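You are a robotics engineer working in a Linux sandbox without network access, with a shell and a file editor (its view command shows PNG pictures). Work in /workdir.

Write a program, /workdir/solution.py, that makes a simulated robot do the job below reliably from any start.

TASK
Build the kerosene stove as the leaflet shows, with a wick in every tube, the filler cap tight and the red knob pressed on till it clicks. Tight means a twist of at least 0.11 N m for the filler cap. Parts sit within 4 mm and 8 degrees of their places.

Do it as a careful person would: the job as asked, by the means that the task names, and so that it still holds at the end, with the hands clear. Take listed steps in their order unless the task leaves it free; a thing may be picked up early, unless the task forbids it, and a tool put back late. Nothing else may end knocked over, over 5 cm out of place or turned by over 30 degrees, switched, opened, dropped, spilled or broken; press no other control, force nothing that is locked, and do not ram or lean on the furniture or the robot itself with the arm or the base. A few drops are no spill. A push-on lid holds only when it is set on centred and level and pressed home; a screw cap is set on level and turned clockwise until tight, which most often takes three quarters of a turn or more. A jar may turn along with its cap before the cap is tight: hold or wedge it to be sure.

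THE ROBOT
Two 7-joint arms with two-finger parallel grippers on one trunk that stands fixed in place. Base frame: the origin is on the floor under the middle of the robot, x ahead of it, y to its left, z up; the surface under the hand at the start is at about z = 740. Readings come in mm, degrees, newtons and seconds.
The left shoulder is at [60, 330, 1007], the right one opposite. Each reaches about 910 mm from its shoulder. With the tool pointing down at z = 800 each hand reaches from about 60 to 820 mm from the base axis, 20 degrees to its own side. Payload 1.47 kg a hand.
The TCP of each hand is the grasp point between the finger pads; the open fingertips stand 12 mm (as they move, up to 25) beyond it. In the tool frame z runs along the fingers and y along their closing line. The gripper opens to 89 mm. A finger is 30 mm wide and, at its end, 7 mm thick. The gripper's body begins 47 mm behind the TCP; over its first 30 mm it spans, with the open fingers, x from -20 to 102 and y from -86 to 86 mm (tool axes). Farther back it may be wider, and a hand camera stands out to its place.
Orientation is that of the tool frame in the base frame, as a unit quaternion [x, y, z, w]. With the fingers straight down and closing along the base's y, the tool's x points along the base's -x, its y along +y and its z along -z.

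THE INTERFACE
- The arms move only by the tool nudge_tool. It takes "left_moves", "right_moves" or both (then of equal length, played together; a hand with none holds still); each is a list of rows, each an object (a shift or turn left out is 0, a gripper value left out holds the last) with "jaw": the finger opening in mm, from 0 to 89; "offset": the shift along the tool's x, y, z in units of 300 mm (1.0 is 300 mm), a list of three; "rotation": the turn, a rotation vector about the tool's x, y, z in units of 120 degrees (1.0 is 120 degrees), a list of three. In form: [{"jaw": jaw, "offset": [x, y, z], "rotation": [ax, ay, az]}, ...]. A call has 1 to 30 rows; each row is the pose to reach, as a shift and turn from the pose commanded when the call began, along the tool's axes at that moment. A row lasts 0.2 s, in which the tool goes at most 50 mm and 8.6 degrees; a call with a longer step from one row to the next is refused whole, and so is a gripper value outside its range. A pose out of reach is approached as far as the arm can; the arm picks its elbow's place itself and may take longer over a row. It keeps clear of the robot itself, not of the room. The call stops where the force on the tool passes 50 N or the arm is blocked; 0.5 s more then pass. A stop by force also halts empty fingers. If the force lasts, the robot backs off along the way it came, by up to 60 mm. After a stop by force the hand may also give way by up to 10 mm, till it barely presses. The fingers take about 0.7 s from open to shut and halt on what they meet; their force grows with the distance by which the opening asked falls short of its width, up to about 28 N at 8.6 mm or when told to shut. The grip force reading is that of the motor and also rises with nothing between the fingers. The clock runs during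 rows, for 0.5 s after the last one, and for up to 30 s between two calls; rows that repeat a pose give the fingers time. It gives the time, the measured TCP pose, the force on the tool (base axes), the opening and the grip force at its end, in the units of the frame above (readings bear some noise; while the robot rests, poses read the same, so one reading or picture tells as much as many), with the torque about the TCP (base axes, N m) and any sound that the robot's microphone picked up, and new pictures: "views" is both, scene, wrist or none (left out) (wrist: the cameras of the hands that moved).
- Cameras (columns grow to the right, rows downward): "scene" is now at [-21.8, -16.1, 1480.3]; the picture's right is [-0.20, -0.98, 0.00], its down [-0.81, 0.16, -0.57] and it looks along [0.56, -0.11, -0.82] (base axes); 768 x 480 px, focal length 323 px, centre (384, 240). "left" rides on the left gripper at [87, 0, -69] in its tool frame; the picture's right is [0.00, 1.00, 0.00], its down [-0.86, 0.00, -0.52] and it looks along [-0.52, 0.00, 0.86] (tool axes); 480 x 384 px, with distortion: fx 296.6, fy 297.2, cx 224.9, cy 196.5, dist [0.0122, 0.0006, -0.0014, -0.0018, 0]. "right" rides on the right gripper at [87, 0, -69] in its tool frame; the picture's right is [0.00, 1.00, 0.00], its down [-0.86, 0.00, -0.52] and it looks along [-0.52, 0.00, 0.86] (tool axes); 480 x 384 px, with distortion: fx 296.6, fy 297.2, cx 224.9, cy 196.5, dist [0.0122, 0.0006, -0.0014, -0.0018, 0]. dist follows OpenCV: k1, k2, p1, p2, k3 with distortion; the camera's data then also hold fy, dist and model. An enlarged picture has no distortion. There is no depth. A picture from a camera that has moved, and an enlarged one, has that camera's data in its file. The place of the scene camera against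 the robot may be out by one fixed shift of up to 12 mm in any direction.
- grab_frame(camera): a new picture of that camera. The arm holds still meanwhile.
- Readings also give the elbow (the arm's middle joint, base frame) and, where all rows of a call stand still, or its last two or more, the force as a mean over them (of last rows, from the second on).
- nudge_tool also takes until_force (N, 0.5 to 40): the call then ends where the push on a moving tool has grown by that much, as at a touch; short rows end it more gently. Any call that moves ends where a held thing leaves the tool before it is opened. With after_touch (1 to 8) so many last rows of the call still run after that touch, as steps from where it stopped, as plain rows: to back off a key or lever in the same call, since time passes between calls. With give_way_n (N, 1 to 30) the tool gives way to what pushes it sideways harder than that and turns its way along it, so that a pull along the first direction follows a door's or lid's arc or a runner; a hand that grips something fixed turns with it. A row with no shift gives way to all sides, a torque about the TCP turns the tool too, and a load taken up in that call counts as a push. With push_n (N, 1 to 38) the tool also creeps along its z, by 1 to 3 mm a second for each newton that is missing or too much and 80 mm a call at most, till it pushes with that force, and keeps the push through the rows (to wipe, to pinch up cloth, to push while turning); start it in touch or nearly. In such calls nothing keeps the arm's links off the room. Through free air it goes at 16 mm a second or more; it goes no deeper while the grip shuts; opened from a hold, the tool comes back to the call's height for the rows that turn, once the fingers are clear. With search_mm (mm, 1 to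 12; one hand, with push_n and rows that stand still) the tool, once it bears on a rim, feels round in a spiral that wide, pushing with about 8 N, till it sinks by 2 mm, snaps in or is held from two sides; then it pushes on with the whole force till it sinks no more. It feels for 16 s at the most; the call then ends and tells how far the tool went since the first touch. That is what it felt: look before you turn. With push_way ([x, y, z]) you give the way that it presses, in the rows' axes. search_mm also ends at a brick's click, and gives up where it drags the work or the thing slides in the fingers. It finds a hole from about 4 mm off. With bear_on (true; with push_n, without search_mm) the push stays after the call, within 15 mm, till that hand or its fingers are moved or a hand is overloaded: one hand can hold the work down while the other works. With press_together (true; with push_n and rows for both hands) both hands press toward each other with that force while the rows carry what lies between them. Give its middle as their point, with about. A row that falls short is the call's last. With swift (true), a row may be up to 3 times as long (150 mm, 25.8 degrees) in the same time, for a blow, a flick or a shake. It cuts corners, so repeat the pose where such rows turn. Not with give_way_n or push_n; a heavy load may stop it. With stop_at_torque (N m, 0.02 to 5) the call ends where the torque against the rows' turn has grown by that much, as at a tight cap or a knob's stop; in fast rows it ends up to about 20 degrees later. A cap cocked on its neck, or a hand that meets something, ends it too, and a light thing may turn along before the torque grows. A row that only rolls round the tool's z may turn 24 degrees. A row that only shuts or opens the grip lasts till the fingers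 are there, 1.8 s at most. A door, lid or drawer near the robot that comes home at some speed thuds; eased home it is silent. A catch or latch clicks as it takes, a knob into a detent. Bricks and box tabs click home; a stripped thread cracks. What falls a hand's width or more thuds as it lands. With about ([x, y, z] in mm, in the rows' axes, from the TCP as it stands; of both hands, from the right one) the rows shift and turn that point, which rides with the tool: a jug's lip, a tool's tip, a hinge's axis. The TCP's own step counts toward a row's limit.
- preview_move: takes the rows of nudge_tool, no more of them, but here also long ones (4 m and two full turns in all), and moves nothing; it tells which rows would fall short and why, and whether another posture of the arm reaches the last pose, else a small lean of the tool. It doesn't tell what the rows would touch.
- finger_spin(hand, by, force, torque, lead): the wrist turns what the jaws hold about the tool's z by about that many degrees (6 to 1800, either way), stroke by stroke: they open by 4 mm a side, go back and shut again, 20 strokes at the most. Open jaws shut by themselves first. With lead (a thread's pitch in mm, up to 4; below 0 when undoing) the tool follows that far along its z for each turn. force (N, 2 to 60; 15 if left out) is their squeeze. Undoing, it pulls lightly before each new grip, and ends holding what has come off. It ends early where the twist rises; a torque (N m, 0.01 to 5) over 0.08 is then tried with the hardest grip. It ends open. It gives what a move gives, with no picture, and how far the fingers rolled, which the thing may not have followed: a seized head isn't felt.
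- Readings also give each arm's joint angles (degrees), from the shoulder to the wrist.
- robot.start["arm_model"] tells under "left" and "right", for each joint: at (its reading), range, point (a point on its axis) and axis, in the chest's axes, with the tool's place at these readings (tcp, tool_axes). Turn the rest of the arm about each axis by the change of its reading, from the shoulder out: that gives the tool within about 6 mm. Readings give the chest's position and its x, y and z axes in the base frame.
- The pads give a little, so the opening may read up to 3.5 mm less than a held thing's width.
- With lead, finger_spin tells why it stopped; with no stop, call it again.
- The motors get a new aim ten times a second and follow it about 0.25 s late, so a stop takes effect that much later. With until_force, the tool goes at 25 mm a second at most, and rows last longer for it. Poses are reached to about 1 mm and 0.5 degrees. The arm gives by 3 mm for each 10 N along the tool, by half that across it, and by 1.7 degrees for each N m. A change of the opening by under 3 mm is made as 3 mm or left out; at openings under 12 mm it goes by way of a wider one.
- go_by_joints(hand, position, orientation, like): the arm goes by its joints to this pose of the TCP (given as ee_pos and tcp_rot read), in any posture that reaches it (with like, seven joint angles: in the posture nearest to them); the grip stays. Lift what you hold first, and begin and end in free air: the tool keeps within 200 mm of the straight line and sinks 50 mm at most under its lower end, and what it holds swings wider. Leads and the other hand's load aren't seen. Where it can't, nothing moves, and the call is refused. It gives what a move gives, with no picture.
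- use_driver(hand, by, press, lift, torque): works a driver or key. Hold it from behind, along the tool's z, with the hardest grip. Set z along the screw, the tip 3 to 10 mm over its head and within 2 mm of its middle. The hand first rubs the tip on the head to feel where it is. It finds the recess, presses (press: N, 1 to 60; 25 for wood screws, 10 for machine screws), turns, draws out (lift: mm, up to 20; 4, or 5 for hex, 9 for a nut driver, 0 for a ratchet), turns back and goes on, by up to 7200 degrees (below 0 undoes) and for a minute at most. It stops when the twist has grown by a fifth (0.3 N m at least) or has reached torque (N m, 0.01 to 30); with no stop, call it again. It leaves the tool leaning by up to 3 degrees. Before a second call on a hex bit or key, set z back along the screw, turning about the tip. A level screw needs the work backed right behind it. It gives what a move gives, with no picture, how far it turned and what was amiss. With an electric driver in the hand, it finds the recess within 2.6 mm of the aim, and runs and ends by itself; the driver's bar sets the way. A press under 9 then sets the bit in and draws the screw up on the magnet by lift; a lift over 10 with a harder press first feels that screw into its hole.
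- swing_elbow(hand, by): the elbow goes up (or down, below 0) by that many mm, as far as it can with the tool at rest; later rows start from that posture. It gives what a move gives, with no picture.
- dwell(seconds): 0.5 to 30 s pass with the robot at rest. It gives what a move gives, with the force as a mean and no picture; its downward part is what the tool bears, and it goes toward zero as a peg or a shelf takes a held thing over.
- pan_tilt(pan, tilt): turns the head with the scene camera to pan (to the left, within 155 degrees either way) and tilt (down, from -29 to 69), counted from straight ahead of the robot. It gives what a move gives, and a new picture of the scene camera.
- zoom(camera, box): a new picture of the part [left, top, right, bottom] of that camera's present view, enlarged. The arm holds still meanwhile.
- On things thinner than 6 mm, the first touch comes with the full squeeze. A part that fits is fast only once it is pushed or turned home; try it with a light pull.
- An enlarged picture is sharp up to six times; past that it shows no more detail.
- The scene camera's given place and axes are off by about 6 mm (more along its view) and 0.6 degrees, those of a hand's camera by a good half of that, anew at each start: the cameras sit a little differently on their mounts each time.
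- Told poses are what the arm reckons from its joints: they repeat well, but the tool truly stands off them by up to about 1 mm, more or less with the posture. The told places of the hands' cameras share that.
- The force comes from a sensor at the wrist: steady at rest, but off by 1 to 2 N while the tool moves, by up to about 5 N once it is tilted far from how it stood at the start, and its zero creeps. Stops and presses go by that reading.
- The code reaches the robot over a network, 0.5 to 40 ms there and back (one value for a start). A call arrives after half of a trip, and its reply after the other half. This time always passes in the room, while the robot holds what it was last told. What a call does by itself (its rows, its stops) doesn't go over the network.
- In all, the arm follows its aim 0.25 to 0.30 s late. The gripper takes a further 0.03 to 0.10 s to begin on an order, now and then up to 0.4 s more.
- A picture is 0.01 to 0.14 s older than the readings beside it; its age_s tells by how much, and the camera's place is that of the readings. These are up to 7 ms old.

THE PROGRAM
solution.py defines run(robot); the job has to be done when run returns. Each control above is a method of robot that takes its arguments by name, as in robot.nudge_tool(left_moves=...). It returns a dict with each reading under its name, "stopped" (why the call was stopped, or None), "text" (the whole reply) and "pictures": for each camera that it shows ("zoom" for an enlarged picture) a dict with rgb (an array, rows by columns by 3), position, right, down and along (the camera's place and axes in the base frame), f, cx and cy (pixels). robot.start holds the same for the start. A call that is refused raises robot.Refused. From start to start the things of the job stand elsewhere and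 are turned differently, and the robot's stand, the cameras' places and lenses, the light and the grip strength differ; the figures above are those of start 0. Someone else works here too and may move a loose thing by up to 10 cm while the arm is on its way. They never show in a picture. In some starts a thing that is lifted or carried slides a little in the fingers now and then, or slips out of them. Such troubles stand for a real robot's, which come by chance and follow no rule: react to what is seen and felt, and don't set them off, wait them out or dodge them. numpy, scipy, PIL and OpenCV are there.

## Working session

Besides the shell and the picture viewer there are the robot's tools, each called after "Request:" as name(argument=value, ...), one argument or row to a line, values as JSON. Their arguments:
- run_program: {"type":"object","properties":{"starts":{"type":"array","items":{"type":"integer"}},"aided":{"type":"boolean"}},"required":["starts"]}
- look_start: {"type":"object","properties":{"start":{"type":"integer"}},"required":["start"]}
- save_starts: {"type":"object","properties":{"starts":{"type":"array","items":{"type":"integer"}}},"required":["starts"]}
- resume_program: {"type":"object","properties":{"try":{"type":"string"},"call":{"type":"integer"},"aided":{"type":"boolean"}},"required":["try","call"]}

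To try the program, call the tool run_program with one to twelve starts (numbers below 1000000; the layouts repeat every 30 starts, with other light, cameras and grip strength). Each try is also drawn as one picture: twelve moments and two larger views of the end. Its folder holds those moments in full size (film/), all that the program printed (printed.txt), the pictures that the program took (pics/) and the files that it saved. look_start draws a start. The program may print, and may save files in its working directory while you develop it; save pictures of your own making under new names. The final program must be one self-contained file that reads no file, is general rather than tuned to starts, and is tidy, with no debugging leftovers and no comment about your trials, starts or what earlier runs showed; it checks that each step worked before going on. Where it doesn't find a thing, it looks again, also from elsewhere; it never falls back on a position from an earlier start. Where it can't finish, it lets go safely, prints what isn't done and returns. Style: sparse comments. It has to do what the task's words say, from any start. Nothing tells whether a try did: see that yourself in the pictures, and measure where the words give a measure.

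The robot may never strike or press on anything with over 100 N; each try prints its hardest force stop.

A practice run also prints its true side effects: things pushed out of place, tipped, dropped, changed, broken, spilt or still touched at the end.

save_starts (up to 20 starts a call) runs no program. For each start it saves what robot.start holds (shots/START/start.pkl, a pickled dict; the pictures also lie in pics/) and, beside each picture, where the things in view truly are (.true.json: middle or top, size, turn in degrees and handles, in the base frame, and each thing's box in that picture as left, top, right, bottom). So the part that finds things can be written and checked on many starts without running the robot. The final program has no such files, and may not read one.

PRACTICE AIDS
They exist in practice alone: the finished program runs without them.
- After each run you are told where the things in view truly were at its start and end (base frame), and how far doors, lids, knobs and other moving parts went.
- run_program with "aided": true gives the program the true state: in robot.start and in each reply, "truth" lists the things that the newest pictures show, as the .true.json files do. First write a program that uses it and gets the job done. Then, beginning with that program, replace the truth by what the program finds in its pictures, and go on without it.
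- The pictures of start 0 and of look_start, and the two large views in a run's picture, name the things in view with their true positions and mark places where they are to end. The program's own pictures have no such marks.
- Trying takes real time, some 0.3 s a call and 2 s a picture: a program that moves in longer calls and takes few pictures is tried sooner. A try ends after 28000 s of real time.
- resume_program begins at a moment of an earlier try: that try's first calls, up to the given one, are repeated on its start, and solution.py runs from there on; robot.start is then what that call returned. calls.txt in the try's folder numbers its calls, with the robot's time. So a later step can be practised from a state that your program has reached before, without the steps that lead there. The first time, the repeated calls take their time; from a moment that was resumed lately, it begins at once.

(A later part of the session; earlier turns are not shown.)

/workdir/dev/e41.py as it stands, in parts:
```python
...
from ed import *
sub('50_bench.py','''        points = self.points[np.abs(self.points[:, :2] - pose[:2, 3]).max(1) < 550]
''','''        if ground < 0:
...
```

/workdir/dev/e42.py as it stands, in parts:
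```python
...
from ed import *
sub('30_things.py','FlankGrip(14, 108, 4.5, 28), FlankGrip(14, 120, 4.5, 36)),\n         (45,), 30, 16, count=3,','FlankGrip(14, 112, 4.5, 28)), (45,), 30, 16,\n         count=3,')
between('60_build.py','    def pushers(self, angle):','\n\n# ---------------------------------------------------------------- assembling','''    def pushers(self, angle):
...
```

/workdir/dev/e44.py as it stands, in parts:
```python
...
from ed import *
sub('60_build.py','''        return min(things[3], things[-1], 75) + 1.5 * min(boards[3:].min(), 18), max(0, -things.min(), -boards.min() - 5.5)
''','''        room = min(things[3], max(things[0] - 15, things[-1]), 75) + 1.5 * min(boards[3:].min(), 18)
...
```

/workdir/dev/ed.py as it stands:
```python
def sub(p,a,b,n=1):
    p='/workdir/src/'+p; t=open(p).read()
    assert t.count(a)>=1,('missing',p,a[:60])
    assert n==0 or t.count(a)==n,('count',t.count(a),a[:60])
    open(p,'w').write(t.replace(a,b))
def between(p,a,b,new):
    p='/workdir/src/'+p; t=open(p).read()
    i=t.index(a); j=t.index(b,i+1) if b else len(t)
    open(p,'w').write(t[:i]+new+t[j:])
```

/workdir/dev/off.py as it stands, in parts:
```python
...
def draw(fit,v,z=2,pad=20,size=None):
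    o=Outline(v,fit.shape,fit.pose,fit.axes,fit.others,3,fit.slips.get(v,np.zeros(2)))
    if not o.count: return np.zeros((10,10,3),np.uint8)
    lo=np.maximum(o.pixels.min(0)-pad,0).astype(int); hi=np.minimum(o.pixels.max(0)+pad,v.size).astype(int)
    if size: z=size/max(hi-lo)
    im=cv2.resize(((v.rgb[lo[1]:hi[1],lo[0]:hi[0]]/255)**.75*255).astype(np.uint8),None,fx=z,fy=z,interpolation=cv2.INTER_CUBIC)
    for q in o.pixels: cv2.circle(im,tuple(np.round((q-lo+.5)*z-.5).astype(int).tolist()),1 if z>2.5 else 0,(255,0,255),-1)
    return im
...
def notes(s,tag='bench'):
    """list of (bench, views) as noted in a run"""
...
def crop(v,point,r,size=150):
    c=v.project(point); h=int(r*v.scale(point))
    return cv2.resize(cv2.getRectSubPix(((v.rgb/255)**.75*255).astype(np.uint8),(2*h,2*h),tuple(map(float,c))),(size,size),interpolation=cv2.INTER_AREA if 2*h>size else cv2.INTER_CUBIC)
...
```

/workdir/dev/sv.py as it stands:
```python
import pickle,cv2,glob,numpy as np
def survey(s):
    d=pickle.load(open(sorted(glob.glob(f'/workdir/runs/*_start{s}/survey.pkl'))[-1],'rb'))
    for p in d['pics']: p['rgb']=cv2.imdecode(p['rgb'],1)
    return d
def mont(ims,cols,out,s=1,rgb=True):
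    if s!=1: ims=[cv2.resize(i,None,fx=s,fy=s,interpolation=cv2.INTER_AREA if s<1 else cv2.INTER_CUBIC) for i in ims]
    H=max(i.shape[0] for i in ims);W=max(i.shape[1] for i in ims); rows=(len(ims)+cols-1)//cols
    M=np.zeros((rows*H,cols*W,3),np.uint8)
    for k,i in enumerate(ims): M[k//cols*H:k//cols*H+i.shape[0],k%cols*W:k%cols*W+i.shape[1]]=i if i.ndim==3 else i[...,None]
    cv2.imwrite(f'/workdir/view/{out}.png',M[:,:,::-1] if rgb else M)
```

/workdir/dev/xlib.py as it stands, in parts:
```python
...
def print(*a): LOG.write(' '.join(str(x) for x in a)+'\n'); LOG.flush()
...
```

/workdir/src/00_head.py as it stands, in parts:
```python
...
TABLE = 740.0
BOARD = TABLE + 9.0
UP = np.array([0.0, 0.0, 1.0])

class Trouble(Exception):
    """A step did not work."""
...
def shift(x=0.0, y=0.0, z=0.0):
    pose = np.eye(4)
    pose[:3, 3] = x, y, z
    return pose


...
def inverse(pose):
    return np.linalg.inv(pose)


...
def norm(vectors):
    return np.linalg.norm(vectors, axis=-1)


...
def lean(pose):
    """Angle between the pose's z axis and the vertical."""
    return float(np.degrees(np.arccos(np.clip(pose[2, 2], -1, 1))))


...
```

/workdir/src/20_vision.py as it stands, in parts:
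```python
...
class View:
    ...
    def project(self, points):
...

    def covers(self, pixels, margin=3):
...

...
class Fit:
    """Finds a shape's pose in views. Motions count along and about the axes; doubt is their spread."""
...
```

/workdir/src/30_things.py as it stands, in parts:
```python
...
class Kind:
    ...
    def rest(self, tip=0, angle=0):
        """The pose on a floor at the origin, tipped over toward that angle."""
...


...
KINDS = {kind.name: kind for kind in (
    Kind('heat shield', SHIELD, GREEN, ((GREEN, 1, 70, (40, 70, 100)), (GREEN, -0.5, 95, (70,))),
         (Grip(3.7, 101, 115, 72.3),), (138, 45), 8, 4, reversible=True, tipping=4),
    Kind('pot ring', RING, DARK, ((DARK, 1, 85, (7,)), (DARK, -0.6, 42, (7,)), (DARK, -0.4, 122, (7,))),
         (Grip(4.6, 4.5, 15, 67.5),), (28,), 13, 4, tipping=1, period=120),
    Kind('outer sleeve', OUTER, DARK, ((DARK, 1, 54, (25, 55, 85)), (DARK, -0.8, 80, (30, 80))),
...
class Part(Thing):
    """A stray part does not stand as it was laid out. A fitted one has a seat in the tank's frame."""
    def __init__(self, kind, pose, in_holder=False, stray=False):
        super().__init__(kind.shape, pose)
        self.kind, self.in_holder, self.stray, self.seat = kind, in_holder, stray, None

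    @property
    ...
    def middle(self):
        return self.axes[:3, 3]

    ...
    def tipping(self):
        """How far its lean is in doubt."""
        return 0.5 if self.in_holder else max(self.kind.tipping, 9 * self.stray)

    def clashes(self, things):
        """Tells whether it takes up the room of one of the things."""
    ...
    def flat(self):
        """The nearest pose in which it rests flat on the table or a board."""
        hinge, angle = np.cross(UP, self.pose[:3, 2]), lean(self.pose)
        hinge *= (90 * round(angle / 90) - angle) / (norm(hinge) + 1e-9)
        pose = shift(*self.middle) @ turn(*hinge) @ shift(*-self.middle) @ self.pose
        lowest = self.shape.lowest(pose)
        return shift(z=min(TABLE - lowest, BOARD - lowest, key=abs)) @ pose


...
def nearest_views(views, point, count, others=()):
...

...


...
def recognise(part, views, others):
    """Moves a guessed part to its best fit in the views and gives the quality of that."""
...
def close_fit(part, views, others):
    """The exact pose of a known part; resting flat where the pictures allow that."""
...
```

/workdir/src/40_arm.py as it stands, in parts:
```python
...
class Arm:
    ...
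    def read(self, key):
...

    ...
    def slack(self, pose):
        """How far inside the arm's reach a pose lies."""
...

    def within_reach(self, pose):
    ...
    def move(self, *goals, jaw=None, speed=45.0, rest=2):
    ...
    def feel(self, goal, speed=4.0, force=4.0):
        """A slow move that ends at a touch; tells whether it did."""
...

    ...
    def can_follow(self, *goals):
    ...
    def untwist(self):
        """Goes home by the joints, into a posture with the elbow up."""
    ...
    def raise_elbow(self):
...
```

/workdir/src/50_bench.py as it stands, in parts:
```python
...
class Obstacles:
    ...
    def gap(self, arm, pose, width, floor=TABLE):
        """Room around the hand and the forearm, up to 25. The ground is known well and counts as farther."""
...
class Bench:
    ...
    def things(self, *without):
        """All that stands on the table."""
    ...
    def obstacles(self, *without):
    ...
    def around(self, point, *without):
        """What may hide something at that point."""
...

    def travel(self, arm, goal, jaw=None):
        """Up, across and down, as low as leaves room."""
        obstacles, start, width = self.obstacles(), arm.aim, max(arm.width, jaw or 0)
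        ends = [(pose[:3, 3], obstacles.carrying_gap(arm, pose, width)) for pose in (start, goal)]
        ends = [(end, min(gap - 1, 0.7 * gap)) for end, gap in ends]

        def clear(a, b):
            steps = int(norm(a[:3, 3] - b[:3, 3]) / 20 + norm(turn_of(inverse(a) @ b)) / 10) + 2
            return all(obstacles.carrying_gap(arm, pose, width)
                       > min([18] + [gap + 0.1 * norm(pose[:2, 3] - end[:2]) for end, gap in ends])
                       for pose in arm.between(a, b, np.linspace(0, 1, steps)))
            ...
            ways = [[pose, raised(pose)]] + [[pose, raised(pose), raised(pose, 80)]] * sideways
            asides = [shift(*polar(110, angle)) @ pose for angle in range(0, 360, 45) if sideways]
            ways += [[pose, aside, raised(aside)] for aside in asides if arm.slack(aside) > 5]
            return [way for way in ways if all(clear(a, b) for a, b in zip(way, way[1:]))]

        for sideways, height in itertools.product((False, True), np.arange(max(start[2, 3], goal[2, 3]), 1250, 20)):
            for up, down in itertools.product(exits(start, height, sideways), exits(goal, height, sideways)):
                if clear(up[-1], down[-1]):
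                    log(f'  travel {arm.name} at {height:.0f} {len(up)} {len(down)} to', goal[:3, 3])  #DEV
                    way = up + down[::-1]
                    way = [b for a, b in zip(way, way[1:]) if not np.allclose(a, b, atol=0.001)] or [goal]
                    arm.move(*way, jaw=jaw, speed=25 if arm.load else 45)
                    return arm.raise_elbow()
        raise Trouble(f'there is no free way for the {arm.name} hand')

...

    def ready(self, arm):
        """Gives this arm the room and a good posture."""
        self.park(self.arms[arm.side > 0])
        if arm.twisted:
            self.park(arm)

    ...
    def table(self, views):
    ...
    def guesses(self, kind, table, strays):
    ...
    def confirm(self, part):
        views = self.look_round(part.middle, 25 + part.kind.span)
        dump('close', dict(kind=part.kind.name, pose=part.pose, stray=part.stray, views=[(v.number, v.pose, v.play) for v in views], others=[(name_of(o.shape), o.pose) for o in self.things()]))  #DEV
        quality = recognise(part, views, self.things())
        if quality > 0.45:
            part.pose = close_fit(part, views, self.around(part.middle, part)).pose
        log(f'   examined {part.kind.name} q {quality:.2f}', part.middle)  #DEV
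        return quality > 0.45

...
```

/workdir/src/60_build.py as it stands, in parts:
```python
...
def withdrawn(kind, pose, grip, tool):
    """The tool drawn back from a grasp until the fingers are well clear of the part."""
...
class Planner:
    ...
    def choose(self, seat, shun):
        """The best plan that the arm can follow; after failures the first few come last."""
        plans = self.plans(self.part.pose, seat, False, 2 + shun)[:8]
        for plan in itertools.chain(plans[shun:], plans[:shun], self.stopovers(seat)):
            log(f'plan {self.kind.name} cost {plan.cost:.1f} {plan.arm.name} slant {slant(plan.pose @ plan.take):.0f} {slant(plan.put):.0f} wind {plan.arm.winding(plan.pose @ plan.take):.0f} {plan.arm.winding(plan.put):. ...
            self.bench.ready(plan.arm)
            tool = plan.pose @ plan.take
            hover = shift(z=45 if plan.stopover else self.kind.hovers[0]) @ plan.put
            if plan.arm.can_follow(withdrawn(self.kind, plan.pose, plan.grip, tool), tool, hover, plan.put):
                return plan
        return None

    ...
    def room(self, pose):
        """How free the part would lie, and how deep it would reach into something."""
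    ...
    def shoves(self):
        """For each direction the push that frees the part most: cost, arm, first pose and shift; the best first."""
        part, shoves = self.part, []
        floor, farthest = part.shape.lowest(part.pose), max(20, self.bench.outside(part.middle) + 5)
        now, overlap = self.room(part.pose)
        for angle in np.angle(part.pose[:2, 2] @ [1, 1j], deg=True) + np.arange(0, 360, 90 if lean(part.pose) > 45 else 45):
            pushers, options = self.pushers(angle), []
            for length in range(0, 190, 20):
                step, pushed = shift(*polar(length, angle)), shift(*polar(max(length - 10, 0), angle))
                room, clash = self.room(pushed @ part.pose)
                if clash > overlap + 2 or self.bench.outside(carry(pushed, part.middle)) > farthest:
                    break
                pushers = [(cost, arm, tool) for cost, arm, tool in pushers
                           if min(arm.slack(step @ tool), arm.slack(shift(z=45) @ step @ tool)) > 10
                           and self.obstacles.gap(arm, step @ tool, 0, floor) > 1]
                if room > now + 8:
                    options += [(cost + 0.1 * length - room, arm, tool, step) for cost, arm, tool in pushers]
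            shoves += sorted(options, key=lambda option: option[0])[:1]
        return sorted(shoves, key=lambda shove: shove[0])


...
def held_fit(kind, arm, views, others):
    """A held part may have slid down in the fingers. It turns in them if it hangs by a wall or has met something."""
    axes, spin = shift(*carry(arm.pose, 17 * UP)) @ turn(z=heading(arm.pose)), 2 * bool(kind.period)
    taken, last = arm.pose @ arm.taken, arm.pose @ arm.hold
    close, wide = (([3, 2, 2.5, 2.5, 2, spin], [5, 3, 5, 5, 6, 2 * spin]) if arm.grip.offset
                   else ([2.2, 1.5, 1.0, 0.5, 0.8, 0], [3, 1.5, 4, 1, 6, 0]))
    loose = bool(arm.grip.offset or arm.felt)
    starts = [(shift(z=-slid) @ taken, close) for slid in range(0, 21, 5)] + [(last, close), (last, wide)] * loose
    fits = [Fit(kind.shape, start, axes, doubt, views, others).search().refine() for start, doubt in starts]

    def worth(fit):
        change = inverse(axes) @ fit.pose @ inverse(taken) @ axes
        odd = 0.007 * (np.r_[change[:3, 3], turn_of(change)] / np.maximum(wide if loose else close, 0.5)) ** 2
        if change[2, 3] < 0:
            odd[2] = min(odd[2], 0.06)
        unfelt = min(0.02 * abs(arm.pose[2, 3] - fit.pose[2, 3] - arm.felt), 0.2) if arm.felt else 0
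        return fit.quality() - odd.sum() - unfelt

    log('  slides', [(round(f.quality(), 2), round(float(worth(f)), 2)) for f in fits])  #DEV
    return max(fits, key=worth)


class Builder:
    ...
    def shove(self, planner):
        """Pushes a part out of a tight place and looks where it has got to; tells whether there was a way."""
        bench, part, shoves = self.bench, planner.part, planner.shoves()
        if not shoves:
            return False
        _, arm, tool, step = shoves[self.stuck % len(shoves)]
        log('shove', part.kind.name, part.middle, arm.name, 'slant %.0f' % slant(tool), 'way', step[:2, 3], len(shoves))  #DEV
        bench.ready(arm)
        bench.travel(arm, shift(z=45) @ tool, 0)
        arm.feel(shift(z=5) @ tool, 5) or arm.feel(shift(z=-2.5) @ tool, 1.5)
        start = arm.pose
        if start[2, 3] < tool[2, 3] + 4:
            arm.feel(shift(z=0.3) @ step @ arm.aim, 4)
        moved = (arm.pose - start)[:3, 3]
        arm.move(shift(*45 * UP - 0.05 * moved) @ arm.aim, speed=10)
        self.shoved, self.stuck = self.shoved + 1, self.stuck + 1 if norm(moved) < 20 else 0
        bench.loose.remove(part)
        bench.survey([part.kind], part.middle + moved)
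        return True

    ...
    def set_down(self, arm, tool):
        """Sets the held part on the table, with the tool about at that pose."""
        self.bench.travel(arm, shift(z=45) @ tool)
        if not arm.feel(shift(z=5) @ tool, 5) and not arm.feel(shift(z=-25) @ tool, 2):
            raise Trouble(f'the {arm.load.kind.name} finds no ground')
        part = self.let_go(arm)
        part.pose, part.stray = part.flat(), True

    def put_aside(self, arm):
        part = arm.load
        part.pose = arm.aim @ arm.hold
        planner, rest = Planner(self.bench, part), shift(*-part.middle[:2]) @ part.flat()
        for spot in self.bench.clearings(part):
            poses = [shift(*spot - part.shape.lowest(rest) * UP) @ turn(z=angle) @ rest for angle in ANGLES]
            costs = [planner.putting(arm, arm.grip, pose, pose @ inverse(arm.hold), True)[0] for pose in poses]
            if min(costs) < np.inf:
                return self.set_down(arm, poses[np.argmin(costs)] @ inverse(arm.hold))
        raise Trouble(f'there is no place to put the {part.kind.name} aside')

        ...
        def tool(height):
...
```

```bash
cd /workdir && cat > dev/t37.py <<'EOF'
exec(open('/workdir/dev/off.py').read())
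def log(*a): print(*a)
run=sys.argv[1]; which=int(sys.argv[2]); pt=np.array(eval(sys.argv[3]),float); ang=float(sys.argv[4])
N=notes(run); b0,v0=next(N)
for i,(b,v) in enumerate(N,1):
    if i!=which: continue
    for a,c in zip(v0[:6],v[:6]): c.before=a
    kind=KINDS['wick']; others=[x for x in b.things() if x.shape is not kind.holder]
    near=nearest_views(v,pt,5,others)
    g=b.guesses(kind,b.table(v),True)
    print([(round(l,2),p.middle.round().astype(int).tolist(),round(lean(p.pose)),p.clashes(others)) for l,p in g if norm(p.middle-pt)<25])
    g=[x for x in g if not x[1].clashes(others)]
    print(len(v),[(round(l,2),p.middle.round().astype(int).tolist(),round(lean(p.pose))) for l,p in g[:10]])
    part=Part(kind,shift(*pt-5*UP)@kind.rest(90,ang),stray=True); print('truth q',recognise(part,v,others),part.middle,lean(part.pose))
    f=Fit(kind.shape,part.pose,part.axes,[0]*6,near,others); ch=[x for x in v if x.before and x.covers(x.project(pt),0)]
    ims=[crop(x,pt,50,240) for x in near]; ims2=[cv2.resize(draw(f,x,size=240),(240,240)) for x in near]
    cv2.imwrite('view/a.png',np.vstack([np.hstack(ims),np.hstack(ims2)])[...,::-1])
    break
EOF
python3 dev/t37.py 025_start141 2 "[424,35,800]" 37
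```

```text
[]
10 [(0.41, [217, -152, 754], 90), (0.41, [217, -178, 754], 90), (0.4, [217, -130, 754], 90), (0.38, [359, -182, 745], 90), (0.38, [335, -184, 745], 90), (0.38, [303, 116, 745], 90), (0.38, [249, -264, 772], 90), (0.37, [313, -184, 745], 90), (0.35, [259, -178, 763], 90), (0.35, [217, -200, 754], 90)]
truth q 0.14206638167389726 [425.41  26.21 800.93] 88.05221584547108
```

View /workdir/view/a.png

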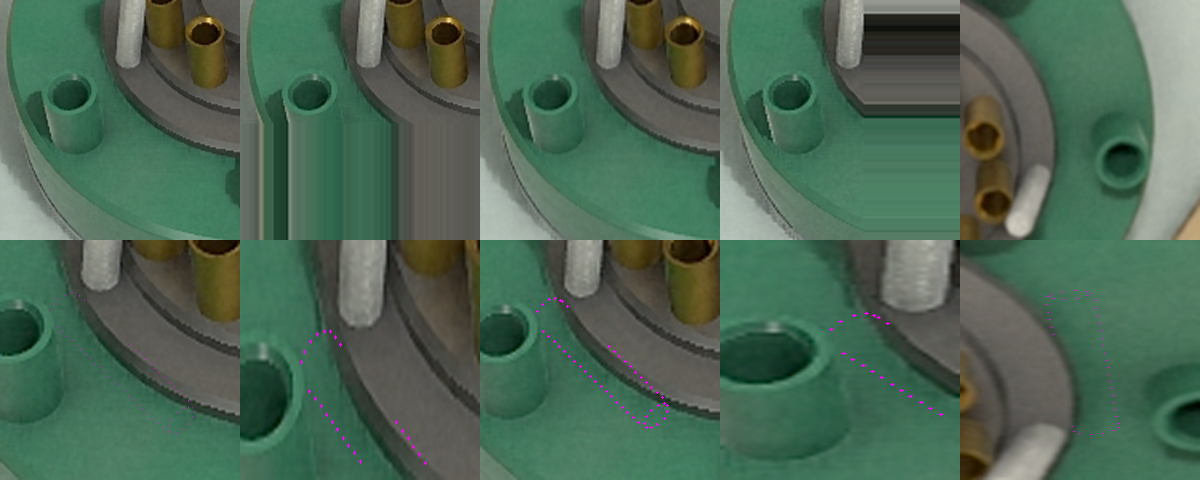

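```bash
cd /workdir && cat > dev/e45.py <<'EOF'
import sys; sys.path.insert(0,'/workdir/dev')
from ed import *
sub('50_bench.py','''    def travel(self, arm, goal, jaw=None):
        """Up, across and down, as low as leaves room."""
''','''    def way(self, arm, goal, jaw=None):
        """Up, across and down, as low as leaves room; None if there is no such way or the arm cannot follow it."""
''')
between('50_bench.py',"                    log(f'  travel {arm.name} at","    def ready(self, arm):",'''                    log(f'  way {arm.name} at {height:.0f} {len(up)} {len(down)} to', goal[:3, 3])  #DEV
                    way = up + down[::-1]
                    way = [b for a, b in zip(way, way[1:]) if not np.allclose(a, b, atol=0.001)] or [goal]
                    return way if arm.can_follow(*way) else None
        return None

    def travel(self, arm, goal, jaw=None):
        way = self.way(arm, goal, jaw)
        if not way and arm.twisted:
            self.unwind(arm)
            way = self.way(arm, goal, jaw)
        if not way:
            raise Trouble(f'there is no free way for the {arm.name} hand')
        arm.move(*way, jaw=jaw, speed=25 if arm.load else 45)
        arm.raise_elbow()

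    def unwind(self, arm):
        """Takes an arm home by its joints, from as high as it can rise."""
        for height in range(1170, 960, -50):
            way = self.way(arm, arm.within_reach(shift(z=max(0, height - arm.aim[2, 3])) @ arm.aim))
            if way:
                arm.move(*way, speed=25)
                return arm.untwist()
        raise Trouble(f'the {arm.name} arm is stuck')

    def park(self, arm):
        if not np.allclose(arm.aim, arm.home, rtol=0.01, atol=0.05):
            try:
                self.travel(arm, arm.home)
            except Trouble:
                return self.unwind(arm)
        if np.abs(arm.read('joint angles') - arm.HOME_JOINTS).max() > 30:
            arm.untwist()

''')
sub('60_build.py','''            if plan.arm.can_follow(withdrawn(self.kind, plan.pose, plan.grip, tool), tool, hover, plan.put):
''','''            way = self.bench.way(plan.arm, withdrawn(self.kind, plan.pose, plan.grip, tool), plan.opening)
            if way and plan.arm.can_follow(*way, tool, hover, plan.put):
''')
sub('60_build.py','''            if min(costs) < np.inf:
                return self.set_down(arm, poses[np.argmin(costs)] @ inverse(arm.hold))
''','''            tool = poses[np.argmin(costs)] @ inverse(arm.hold)
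            if min(costs) < np.inf and (arm.twisted or self.bench.way(arm, shift(z=45) @ tool)):
                return self.set_down(arm, tool)
''')
sub('60_build.py','''        bench.travel(arm, shift(z=45) @ tool, 0)
        arm.feel(shift(z=5) @ tool, 5) or arm.feel(shift(z=-2.5) @ tool, 1.5)
        start = arm.pose
        if start[2, 3] < tool[2, 3] + 4:
            arm.feel(shift(z=0.3) @ step @ arm.aim, 4)
        moved = (arm.pose - start)[:3, 3]
        arm.move(shift(*45 * UP - 0.05 * moved) @ arm.aim, speed=10)
''','''        bench.travel(arm, shift(z=70) @ tool, 0)
        any(arm.feel(shift(z=height) @ tool, speed) for height, speed in ((5, 5), (-2.5, 1.5)))
        start = arm.pose
        if start[2, 3] < tool[2, 3] + 4:
            arm.feel(shift(z=0.3) @ step @ arm.aim, 4)
        moved = (arm.pose - start)[:3, 3]
        arm.move(shift(*70 * UP - 0.1 * moved) @ arm.aim, speed=10)
''')
sub('60_build.py','''arm.slack(shift(z=45) @ step @ tool)) > 10
                           and self.obstacles.gap(arm, step @ tool, 0, floor) > 1]''','''arm.slack(shift(z=70) @ step @ tool)) > 10
                           and self.obstacles.gap(arm, step @ tool, 0, floor) > 2.5]''')
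sub('60_build.py','loose = bool(arm.grip.offset or arm.felt)','loose = bool(arm.grip.offset or arm.felt or isinstance(arm.grip, FlankGrip))')
sub('30_things.py','''        self.kind, self.in_holder, self.stray, self.seat = kind, in_holder, stray, None
''','''        self.kind, self.in_holder, self.stray = kind, in_holder, stray
        self.examined, self.seat = False, None
''')
sub('30_things.py','''max(self.kind.tipping, 9 * self.stray)''','''max(self.kind.tipping, 3 if self.examined else 9 * self.stray)''')
sub('30_things.py','''min(TABLE - lowest, BOARD - lowest, key=abs)''','''min(TABLE - lowest, BOARD - lowest, SHELF - lowest, key=abs)''')
sub('30_things.py','rests flat on the table or a board.','rests flat on the table, a board or the tank.')
sub('00_head.py','BOARD = TABLE + 9.0\n','BOARD, SHELF = TABLE + 9.0, TABLE + 55.0\n')
sub('50_bench.py','''            part.pose = close_fit(part, views, self.around(part.middle, part)).pose
''','''            part.pose, part.examined = close_fit(part, views, self.around(part.middle, part)).pose, True
''')
sub('60_build.py','part.pose, part.stray = part.flat(), True','part.pose, part.stray, part.examined = part.flat(), True, False')
EOF
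python3 dev/e45.py; grep -n "tipping" src/*.py | cut -c1-170 | grep -v "Grip(" ; python3 dev/build.py
```

```text
src/30_things.py:79:    tipping: float = 0.0
src/30_things.py:135:         (26,), 11, 4, telltale=KNOB_HOLE, tipping=14),
src/30_things.py:139:         (19,), 4, 2.5, telltale=CAP_HOLE, tipping=14))}
src/30_things.py:182:    def tipping(self):
src/30_things.py:184:        return 0.5 if self.in_holder else max(self.kind.tipping, 3 if self.examined else 9 * self.stray)
src/30_things.py:279:    floor = BOARD if kind.holder else TABLE + 5 * (kind.tipping > 0)
src/30_things.py:352:    stray, tipping = 2.5 + 0.05 * kind.radius, part.tipping
src/30_things.py:353:    doubt = [stray, stray, (4 + 0.05 * kind.span * part.stray) if tipping > 0.5 else 1, tipping, tipping, 2 * bool(kind.period)]
src/30_things.py:369:    kind, tipping, spin = part.kind, 0.6 * part.tipping, 1.5 * bool(part.kind.period)
src/30_things.py:372:    doubt = [2.5, 2.5, 0.3 if part.in_holder else 2, tipping, tipping, spin]
src/30_things.py:375:    if norm(turn_of(inverse(flat.pose) @ fit.pose)) < 0.7 * part.tipping and norm(flat.pose[:3, 3] - fit.pose[:3, 3]) < 6:
2290 lines
```

```bash
cd /workdir && ls && wc -l src/*.py && cat src/50_bench.py
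```

```text
dev
pics
runs
shots
solution.py
src
src_bak_0545
start0
view
    93 src/00_head.py
    26 src/05_dev.py
   196 src/10_shapes.py
   315 src/20_vision.py
   409 src/30_things.py
   207 src/40_arm.py
   401 src/50_bench.py
   642 src/60_build.py
  2289 total

# ---------------------------------------------------------------- the workplace

MIDDLE = np.array([520.0, 0.0, TABLE])


class Obstacles:
    def __init__(self, things, boards):
        self.points = np.vstack([np.zeros((0, 3))] + [thing.cloud for thing in things])
        self.boards = boards

    def gap(self, arm, pose, width, floor=TABLE):
        """Room around the hand and the forearm, up to 25. The ground is known well and counts as farther."""
        middle, half = hand_boxes(round(width))
        lowest = (carry(pose, middle)[:, 2] - half @ np.abs(pose[2, :3])).min()
        ground = min(lowest - floor, hand_distance(pose, width, self.boards) if lowest < BOARD + 8 else 8.5)
        if ground < 0:
            return 3 * (ground - 1)
        points = self.points[np.abs(self.points[:, :2] - pose[:2, 3]).max(1) < 550]
        gap = min(3 * (ground - 1), hand_distance(pose, width, points))
        wrist = arm.wrist(pose)
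        forearm = arm.shoulder + np.outer([1, 0.87, 0.74], wrist)
        points = points[points[:, 2] > forearm[:, 2].min() - LINK_RADIUS - 25]
        return min(gap, norm(points[:, None] - forearm).min(initial=100) - LINK_RADIUS)

    def rooms(self, kind, pose):
        """How far a part stands, seen from above, from the things and from the boards that rise beside it."""
        axis, floor = carry(pose, np.outer(np.linspace(0, kind.height, 7), UP)), kind.shape.lowest(pose)
        return [norm(points[points[:, 2] > floor + 4, None, :2] - axis[:, :2]).min(0, initial=200) - kind.radius
                for points in (self.points, self.boards)]

    def carrying_gap(self, arm, pose, width):
        gap = self.gap(arm, pose, width)
        if arm.load:
            kind, held = arm.load.kind, pose @ arm.hold
            local = carry(inverse(held), self.points)
            near = (norm(local[:, :2]) < kind.radius + 25) & (np.abs(local[:, 2] - kind.height / 2) < kind.height / 2 + 25)
            gap = min(gap, kind.shape.distance(local[near]).min(initial=25), kind.shape.lowest(held) - BOARD)
        return gap


class Bench:
    """The table as the cameras have shown it, and the ways over it."""

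    def __init__(self, robot):
        self.robot = robot
        self.arms = [Arm(robot, 'left'), Arm(robot, 'right')]
        self.cameras = {name: Camera(name, robot.start['pictures'][name], arm)
                        for name, arm in zip(('left', 'right', 'scene'), self.arms + [None])}
        self.tank = None
        self.fixtures, self.loose, self.fitted, self.first_views = [], [], [], []
        self.boards, self.ground, self.bounds = np.zeros((0, 3)), np.zeros((0, 4)), np.zeros((1, 3))
        self.detours = itertools.cycle([(0, 300, 0), (130, 250, 40), (-60, 400, -35)])

    def parts(self):
        for part in self.fitted:
            part.pose = self.tank.pose @ part.seat
        return [self.tank] * (self.tank is not None) + self.fitted + self.loose

    def things(self, *without):
        """All that stands on the table."""
        return [thing for thing in self.parts() + self.fixtures if thing not in without]

    def obstacles(self, *without):
        return Obstacles(self.things(*without), self.boards)

    def around(self, point, *without):
        """What may hide something at that point."""
        for arm in self.arms:
            if arm.load:
                arm.load.pose = arm.pose @ arm.hold
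        things = self.things() + [arm.load for arm in self.arms if arm.load]
        return [thing for thing in things if thing not in without and norm(thing.pose[:2, 3] - point[:2]) < 260]

    def missing(self, kind):
        known = self.loose + self.fitted + [arm.load for arm in self.arms if arm.load]
        return kind.count - sum(part.kind is kind for part in known)

    def outside(self, points):
        """How far points lie beyond the stretch of table on which the work was laid out."""
        return (points[..., :2] @ self.bounds[:, :2].T + self.bounds[:, 2]).max(-1)

    def clearings(self, part):
        """Some free and flat spots amid the work, to set a part down on; the handiest first."""
        size = part.kind.span if lean(part.pose) > 45 else part.kind.radius
        spots = self.ground[(self.ground[:, 3] > min(size + 15, 60)) & (self.outside(self.ground) < 20)]
        room = cKDTree(self.obstacles(part).points[:, :2]).query(spots[:, :2])[0]
        worth = np.minimum(room, 120) + np.minimum(spots[:, 3], 60) - 0.25 * norm(spots[:, :2] - (430, 0))
        chosen = []
        for i in np.argsort(-worth):
            if room[i] > size + 20 and all(norm(spots[i, :3] - spot) > 100 for spot in chosen):
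                chosen.append(spots[i, :3])
        return chosen[:4]

    # -- ways

    def way(self, arm, goal, jaw=None):
        """Up, across and down, as low as leaves room; None if there is no such way or the arm cannot follow it."""
        obstacles, start, width = self.obstacles(), arm.aim, max(arm.width, jaw or 0)
        ends = [(pose[:3, 3], obstacles.carrying_gap(arm, pose, width)) for pose in (start, goal)]
        ends = [(end, min(gap - 1, 0.7 * gap)) for end, gap in ends]

        def clear(a, b):
            steps = int(norm(a[:3, 3] - b[:3, 3]) / 20 + norm(turn_of(inverse(a) @ b)) / 10) + 2
            return all(obstacles.carrying_gap(arm, pose, width)
                       > min([18] + [gap + 0.1 * norm(pose[:2, 3] - end[:2]) for end, gap in ends])
                       for pose in arm.between(a, b, np.linspace(0, 1, steps)))

        def exits(pose, height, sideways):
            """The free ways from a pose up to that height."""
            def raised(low, back=0):
                return arm.within_reach(shift(*polar(-back, arm.bearing(low[:3, 3])), height - low[2, 3]) @ low)

            ways = [[pose, raised(pose)]] + [[pose, raised(pose), raised(pose, 80)]] * sideways
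            asides = [shift(*polar(110, angle)) @ pose for angle in range(0, 360, 45) if sideways]
            ways += [[pose, aside, raised(aside)] for aside in asides if arm.slack(aside) > 5]
            return [way for way in ways if all(clear(a, b) for a, b in zip(way, way[1:]))]

        for sideways, height in itertools.product((False, True), np.arange(max(start[2, 3], goal[2, 3]), 1250, 20)):
            for up, down in itertools.product(exits(start, height, sideways), exits(goal, height, sideways)):
                if clear(up[-1], down[-1]):
                    log(f'  way {arm.name} at {height:.0f} {len(up)} {len(down)} to', goal[:3, 3])  #DEV
                    way = up + down[::-1]
                    way = [b for a, b in zip(way, way[1:]) if not np.allclose(a, b, atol=0.001)] or [goal]
                    return way if arm.can_follow(*way) else None
        return None

    def travel(self, arm, goal, jaw=None):
        way = self.way(arm, goal, jaw)
        if not way and arm.twisted:
            self.unwind(arm)
            way = self.way(arm, goal, jaw)
        if not way:
            raise Trouble(f'there is no free way for the {arm.name} hand')
        arm.move(*way, jaw=jaw, speed=25 if arm.load else 45)
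        arm.raise_elbow()

    def unwind(self, arm):
        """Takes an arm home by its joints, from as high as it can rise."""
        for height in range(1170, 960, -50):
            way = self.way(arm, arm.within_reach(shift(z=max(0, height - arm.aim[2, 3])) @ arm.aim))
            if way:
                arm.move(*way, speed=25)
                return arm.untwist()
        raise Trouble(f'the {arm.name} arm is stuck')

    def park(self, arm):
        if not np.allclose(arm.aim, arm.home, rtol=0.01, atol=0.05):
            try:
                self.travel(arm, arm.home)
            except Trouble:
                return self.unwind(arm)
        if np.abs(arm.read('joint angles') - arm.HOME_JOINTS).max() > 30:
            arm.untwist()

    def ready(self, arm):
        """Gives this arm the room and a good posture."""
        self.park(self.arms[arm.side > 0])
        if arm.twisted:
            self.park(arm)

    def hover_to_see(self, arm, point, distance, winding):
        """Brings the hand's camera over a point, with the wrist rolled about so far; tells whether it could."""
        options = []
        for wind, tilt, aside, more in itertools.product(range(25, 340, 10), range(-10, 50, 10), (10, 18, 26, 34), (0, 60)):
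            axes = tool_down(arm.bearing(point) + wind * arm.side, tilt)
            eye = point - (distance + more) * (axes @ turn(y=-aside))[:3, 2]
            pose = shift(*eye - carry(axes, self.cameras[arm.name].mount[:3, 3])) @ axes
            if pose[2, 3] > 1040 and arm.slack(pose) > 10:
                options.append((abs(wind - winding) + 0.7 * abs(tilt) + 0.5 * abs(aside - 26) + 0.2 * more, pose))
        obstacles = self.obstacles()
        for _, pose in sorted(options, key=lambda option: option[0]):
            if obstacles.carrying_gap(arm, pose, arm.width) > 20:
                self.ready(arm)
                with contextlib.suppress(Trouble):
                    self.travel(arm, pose)
                    return True
                break
        return False

    # -- looking

    def look(self, name, point=None, radius=0):
        """A list with one new view of the point, or of all that the camera sees; empty if it is out of sight."""
        camera = self.cameras[name]
        box = [0, 0, *camera.size.tolist()] if point is None else camera.box(point, radius)
        if box is None:
            return []
        picture = self.robot.zoom(camera=name, box=box)['pictures']['zoom']
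        view = View(picture, camera, [(arm.pose, arm.width) for arm in self.arms],
                    np.vstack([arm.links() for arm in self.arms]))
        note_view(view, picture)  #DEV
        return [view]

    def look_over_table(self):
        for arm in self.arms:
            self.park(arm)
        views = [view for x in (380, 660) for y in (-340, 0, 340) for view in self.look('scene', [x, y, 780], 190)]
        for view, before in zip(views, self.first_views):
            view.before = before
        return views

    def look_round(self, point, radius):
        """Close views of a point from all sides."""
        arm, views = self.arms[int(point[1] < 0)], []
        for winding in (70, 180, 290):
            if self.hover_to_see(arm, point, 410, winding):
                views += self.look(arm.name, point, radius)
        self.park(arm)
        return views + self.look('scene', point, radius)

    def fly_over(self, middle):
        """The hands' views of the table and closer ones of its middle, each time from other places."""
        ahead, aside, roll = next(self.detours)
        middle, views, close = middle + 70 * UP, [], []
        for arm in self.arms:
            views += self.look(arm.name)
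            board = middle + [ahead, aside * arm.side, -50]
            for point, distance, winding in ((board, 450, 230), (middle, 370, 290), (middle, 370, 180),
                                             (middle, 370, 70), (board, 450, 80)):
                if self.hover_to_see(arm, point, distance, winding + roll):
                    views += self.look(arm.name)
                    close += self.look(arm.name, point, 125) if point is middle else []
            self.park(arm)
        return views, close

    def stove(self):
        """The tank with those fitted parts that show clear edges, and those parts."""
        shape = TANK
        parts = [part for part in self.fitted if part.kind.name in ('red knob', 'filler cap', 'heat shield')]
        for part in parts:
            shape += part.shape.moved(*part.seat[:3, 3])
        if any(part.kind.name == 'outer sleeve' for part in self.fitted):
            shape += tube(57, 71, 160)
        return shape, parts

    def find_tank(self, views):
        shape, parts = self.stove()
        if self.tank:
            pose = self.tank.pose
            fit = Fit(shape, pose, pose, [3, 3, 0, 0, 0, 1.5], nearest_views(views, self.tank.middle, 2),
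                      [part for part in self.fitted if part not in parts])
            if fit.search().refine().quality() > 0.45:
                self.tank.pose = fit.pose
                return
        guesses = standing_guesses(replace(STOVE, shape=shape), Area(views, (200, -550), (950, 550), 3), [])
        found = detect(1, guesses, views, [])
        if not found:
            raise Trouble('the tank is not to be seen')
        self.tank = Part(STOVE, shift(*found[0].pose[:2, 3], TABLE) @ turn(z=heading(found[0].pose)))

    def calibrate(self, close, scene):
        """Takes the cameras' mounting errors from the tank, which all of them see."""
        pose = self.tank.pose
        singles = [Fit(TANK, pose, pose, [9, 9, 0, 0, 0, 1], [view]).search(8) for view in close]
        singles = [single for single in singles if single.quality() > 0.4]
        if len({single.views[0].camera for single in singles}) < 2 or len(singles) < 4:
            raise Trouble('the hands do not see the tank')
        pose = pose @ motion(np.mean([single.change for single in singles], 0))
        fit = Fit(TANK, pose, pose @ shift(z=80), [6, 6, 0, 0, 0, 1], [single.views[0] for single in singles])
        for view, single in zip(fit.views, singles):
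            found, meant = (carry(p, 80 * UP) for p in (single.pose, pose))
            fit.slips[view] = (view.project(found) - view.project(meant)) / view.scale(meant)
        fit.refine((4, 4, 3, 2, 1.5), True)
        axes, camera = fit.pose @ shift(z=80), self.cameras['scene']
        seen = Fit(TANK, fit.pose, axes, [15, 15, 0, 0, 0, 1], scene).search(8)
        camera.error = inverse(camera.mount) @ fit.pose @ inverse(seen.pose) @ camera.mount @ camera.error
        seen = Fit(TANK, fit.pose, axes, [0] * 6, scene).refine((4, 3, 2, 1.5, 1.5), True)
        log('calibrated', fit.pose[:3, 3], heading(fit.pose), fit.quality(), seen.quality(), [c.error[:3, 3] for c in self.cameras.values()])  #DEV
        if min(fit.quality(), seen.quality()) < 0.45:
            raise Trouble('the cameras do not agree on the tank')
        self.tank.pose = fit.pose

    def get_bearings(self):
        """The first look at the table."""
        self.tank, self.fixtures, self.loose = None, [], []
        for camera in self.cameras.values():
            camera.error = np.eye(4)
        scene, whole = self.look_over_table(), self.look('scene')
        balance(self.cameras['scene'], whole, MIDDLE)
        try:
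            self.find_tank(scene)
        except Trouble:
            views = self.fly_over(MIDDLE)[0]
            for arm in self.arms:
                balance(self.cameras[arm.name], views, MIDDLE)
            self.find_tank(scene + views)
        self.fixtures = find_leaflet(whole + scene, self.tank.pose[:3, 3])
        views, close = self.fly_over(self.tank.pose[:3, 3])
        self.calibrate(close, scene)
        for camera in self.cameras.values():
            balance(camera, scene + views, self.tank.pose[:3, 3])
        self.map_ground(scene + views)
        self.find_parts(scene + views, wary=False)
        if any(self.missing(kind) for kind in KINDS.values()):
            self.survey(KINDS.values())
        self.first_views = scene
        self.bounds = ConvexHull(np.vstack([self.tank.cloud] + [part.middle for part in self.loose])[:, :2]).equations

    def survey(self, needed, spot=None):
        """Looks for the parts anew, first near a spot, then all over while a needed one is missing."""
        for round_ in range(3):
            views = self.look_over_table()
            self.find_tank(views)
            if spot is not None and not round_:
                views += self.look_round(spot, 150)
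            else:
                wide, close = self.fly_over(self.tank.pose[:3, 3])
                self.map_ground(views + wide)
                views += wide + close
            self.find_parts(views, wary=True)
            if not any(self.missing(kind) for kind in needed):
                return

    def table(self, views):
        x, y = self.tank.pose[:2, 3]
        return Area(views, (x - 330, y - 680), (x + 420, y + 680))

    def map_ground(self, views):
        """Notes where the boards lie, and for the bare places how far the next thing or edge is."""
        area, ground = self.table(views), []
        for paint, z in ((BARE, TABLE), (WOOD, BOARD)):
            mask = cv2.morphologyEx(np.uint8(area.paint(paint, z) > 0.45), cv2.MORPH_OPEN, np.ones((3, 3)))
            margin = area.step * cv2.distanceTransform(np.pad(mask, 1), cv2.DIST_L2, 3)[1:-1, 1:-1]
            ground.append(np.dstack([area.xy, 0 * margin + z, margin])[::5, ::5].reshape(-1, 4))
        spots = area.xy[::2, ::2][cv2.dilate(mask, None, iterations=2)[::2, ::2] > 0]
        self.boards, self.ground = np.c_[spots, np.full(len(spots), BOARD)], np.vstack(ground)

    def still_there(self, part, views):
        others = self.around(part.middle, part)
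        fit = Fit(part.shape, part.pose, part.axes, [2, 2, 1.5, 1, 1, 0], nearest_views(views, part.middle, 3, others), others)
        return fit.search(4).refine().quality() > 0.28 or fit.seen < 25

    def guesses(self, kind, table, strays):
        if not strays:
            return list(itertools.islice(standing_guesses(kind, table, self.parts()), 60))
        stove = Area(table.views, self.tank.pose[:2, 3] - 130, self.tank.pose[:2, 3] + 130)
        guesses = (stray_guesses(kind, table, TABLE + 9 * np.arange(4), self.things())
                   + stray_guesses(kind, stove, TABLE + 9 * np.arange(4, 20), self.things()))
        return sorted(guesses, key=lambda guess: -guess[0])

    def find_parts(self, views, wary):
        """Keeps the loose parts that are still there and adds the missing ones. Those in doubt get a closer look."""
        self.loose = [part for part in self.loose if self.still_there(part, views)]
        note_bench(self, views)  #DEV
        table = self.table(views)
        for strays, kind in itertools.product((False, True), KINDS.values()):
            guesses = self.guesses(kind, table, strays) if self.missing(kind) else []
            for _ in range(3):
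                others = [thing for thing in self.things() if thing.shape is not kind.holder]
                found = detect(self.missing(kind), guesses, views, others)
                for part in found:
                    guesses = [guess for guess in guesses if not guess[1].clashes([part])]
                    if part.in_holder:
                        self.note_holder(part)
                    if part.in_holder or not (wary or strays or kind.tumbles) or self.confirm(part):
                        self.loose.append(part)
                        if not part.in_holder: log('  ', part.kind.name, part.middle, 'lean %.1f' % lean(part.pose), 'axis', part.pose[:3, 2])  #DEV
                if not found or not self.missing(kind):
                    break

    def note_holder(self, part):
        self.fixtures = [thing for thing in self.fixtures if norm(thing.pose[:2, 3] - part.pose[:2, 3]) > 15]
        self.fixtures.append(Thing(part.kind.holder, part.pose))

    def confirm(self, part):
        views = self.look_round(part.middle, 25 + part.kind.span)
        dump('close', dict(kind=part.kind.name, pose=part.pose, stray=part.stray, views=[(v.number, v.pose, v.play) for v in views], others=[(name_of(o.shape), o.pose) for o in self.things()]))  #DEV
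        quality = recognise(part, views, self.things())
        if quality > 0.45:
            part.pose, part.examined = close_fit(part, views, self.around(part.middle, part)).pose, True
        log(f'   examined {part.kind.name} q {quality:.2f}', part.middle)  #DEV
        return quality > 0.45

    def refit(self, part, arm):
        """Measures a loose part from close by."""
        views = self.look(arm.name, part.middle, 25 + part.kind.span) + self.look('scene', part.middle, 45 + part.kind.span)
        fit = close_fit(part, views, self.around(part.middle, part))
        note_fit('refit', fit, part.pose)  #DEV
        if fit.quality() < 0.35:
            raise Trouble(f'the {part.kind.name} is not where it was')
        part.pose = fit.pose

    def sight(self, arm, point, radius):
        """Follows the tank, and gives new views of the point that agree with it."""
        views, (shape, parts), followed = [], self.stove(), False
        for view in self.look(arm.name, point, radius) + self.look('scene', point, radius + 20):
            others = self.around(point, self.tank, *parts)
            fit = Fit(shape, self.tank.pose, shift(*point), [2, 2, 1.5, 0, 0, 0.6], [view], others)
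            sure = fit.search(4).refine().quality() > 0.4 and fit.seen > 60
            note_fit('tank', fit, self.tank.pose)  #DEV
            if sure and view.camera.arm:
                self.tank.pose = shift(z=TABLE - fit.pose[2, 3]) @ fit.pose
            if sure:
                view.told, view.play = self.tank.pose @ inverse(fit.pose) @ view.told, 0.0005
            if sure or view.camera.arm:
                views.append(view)
            followed |= sure
        if not followed:
            raise Trouble('the tank is not where it was')
        return views
```

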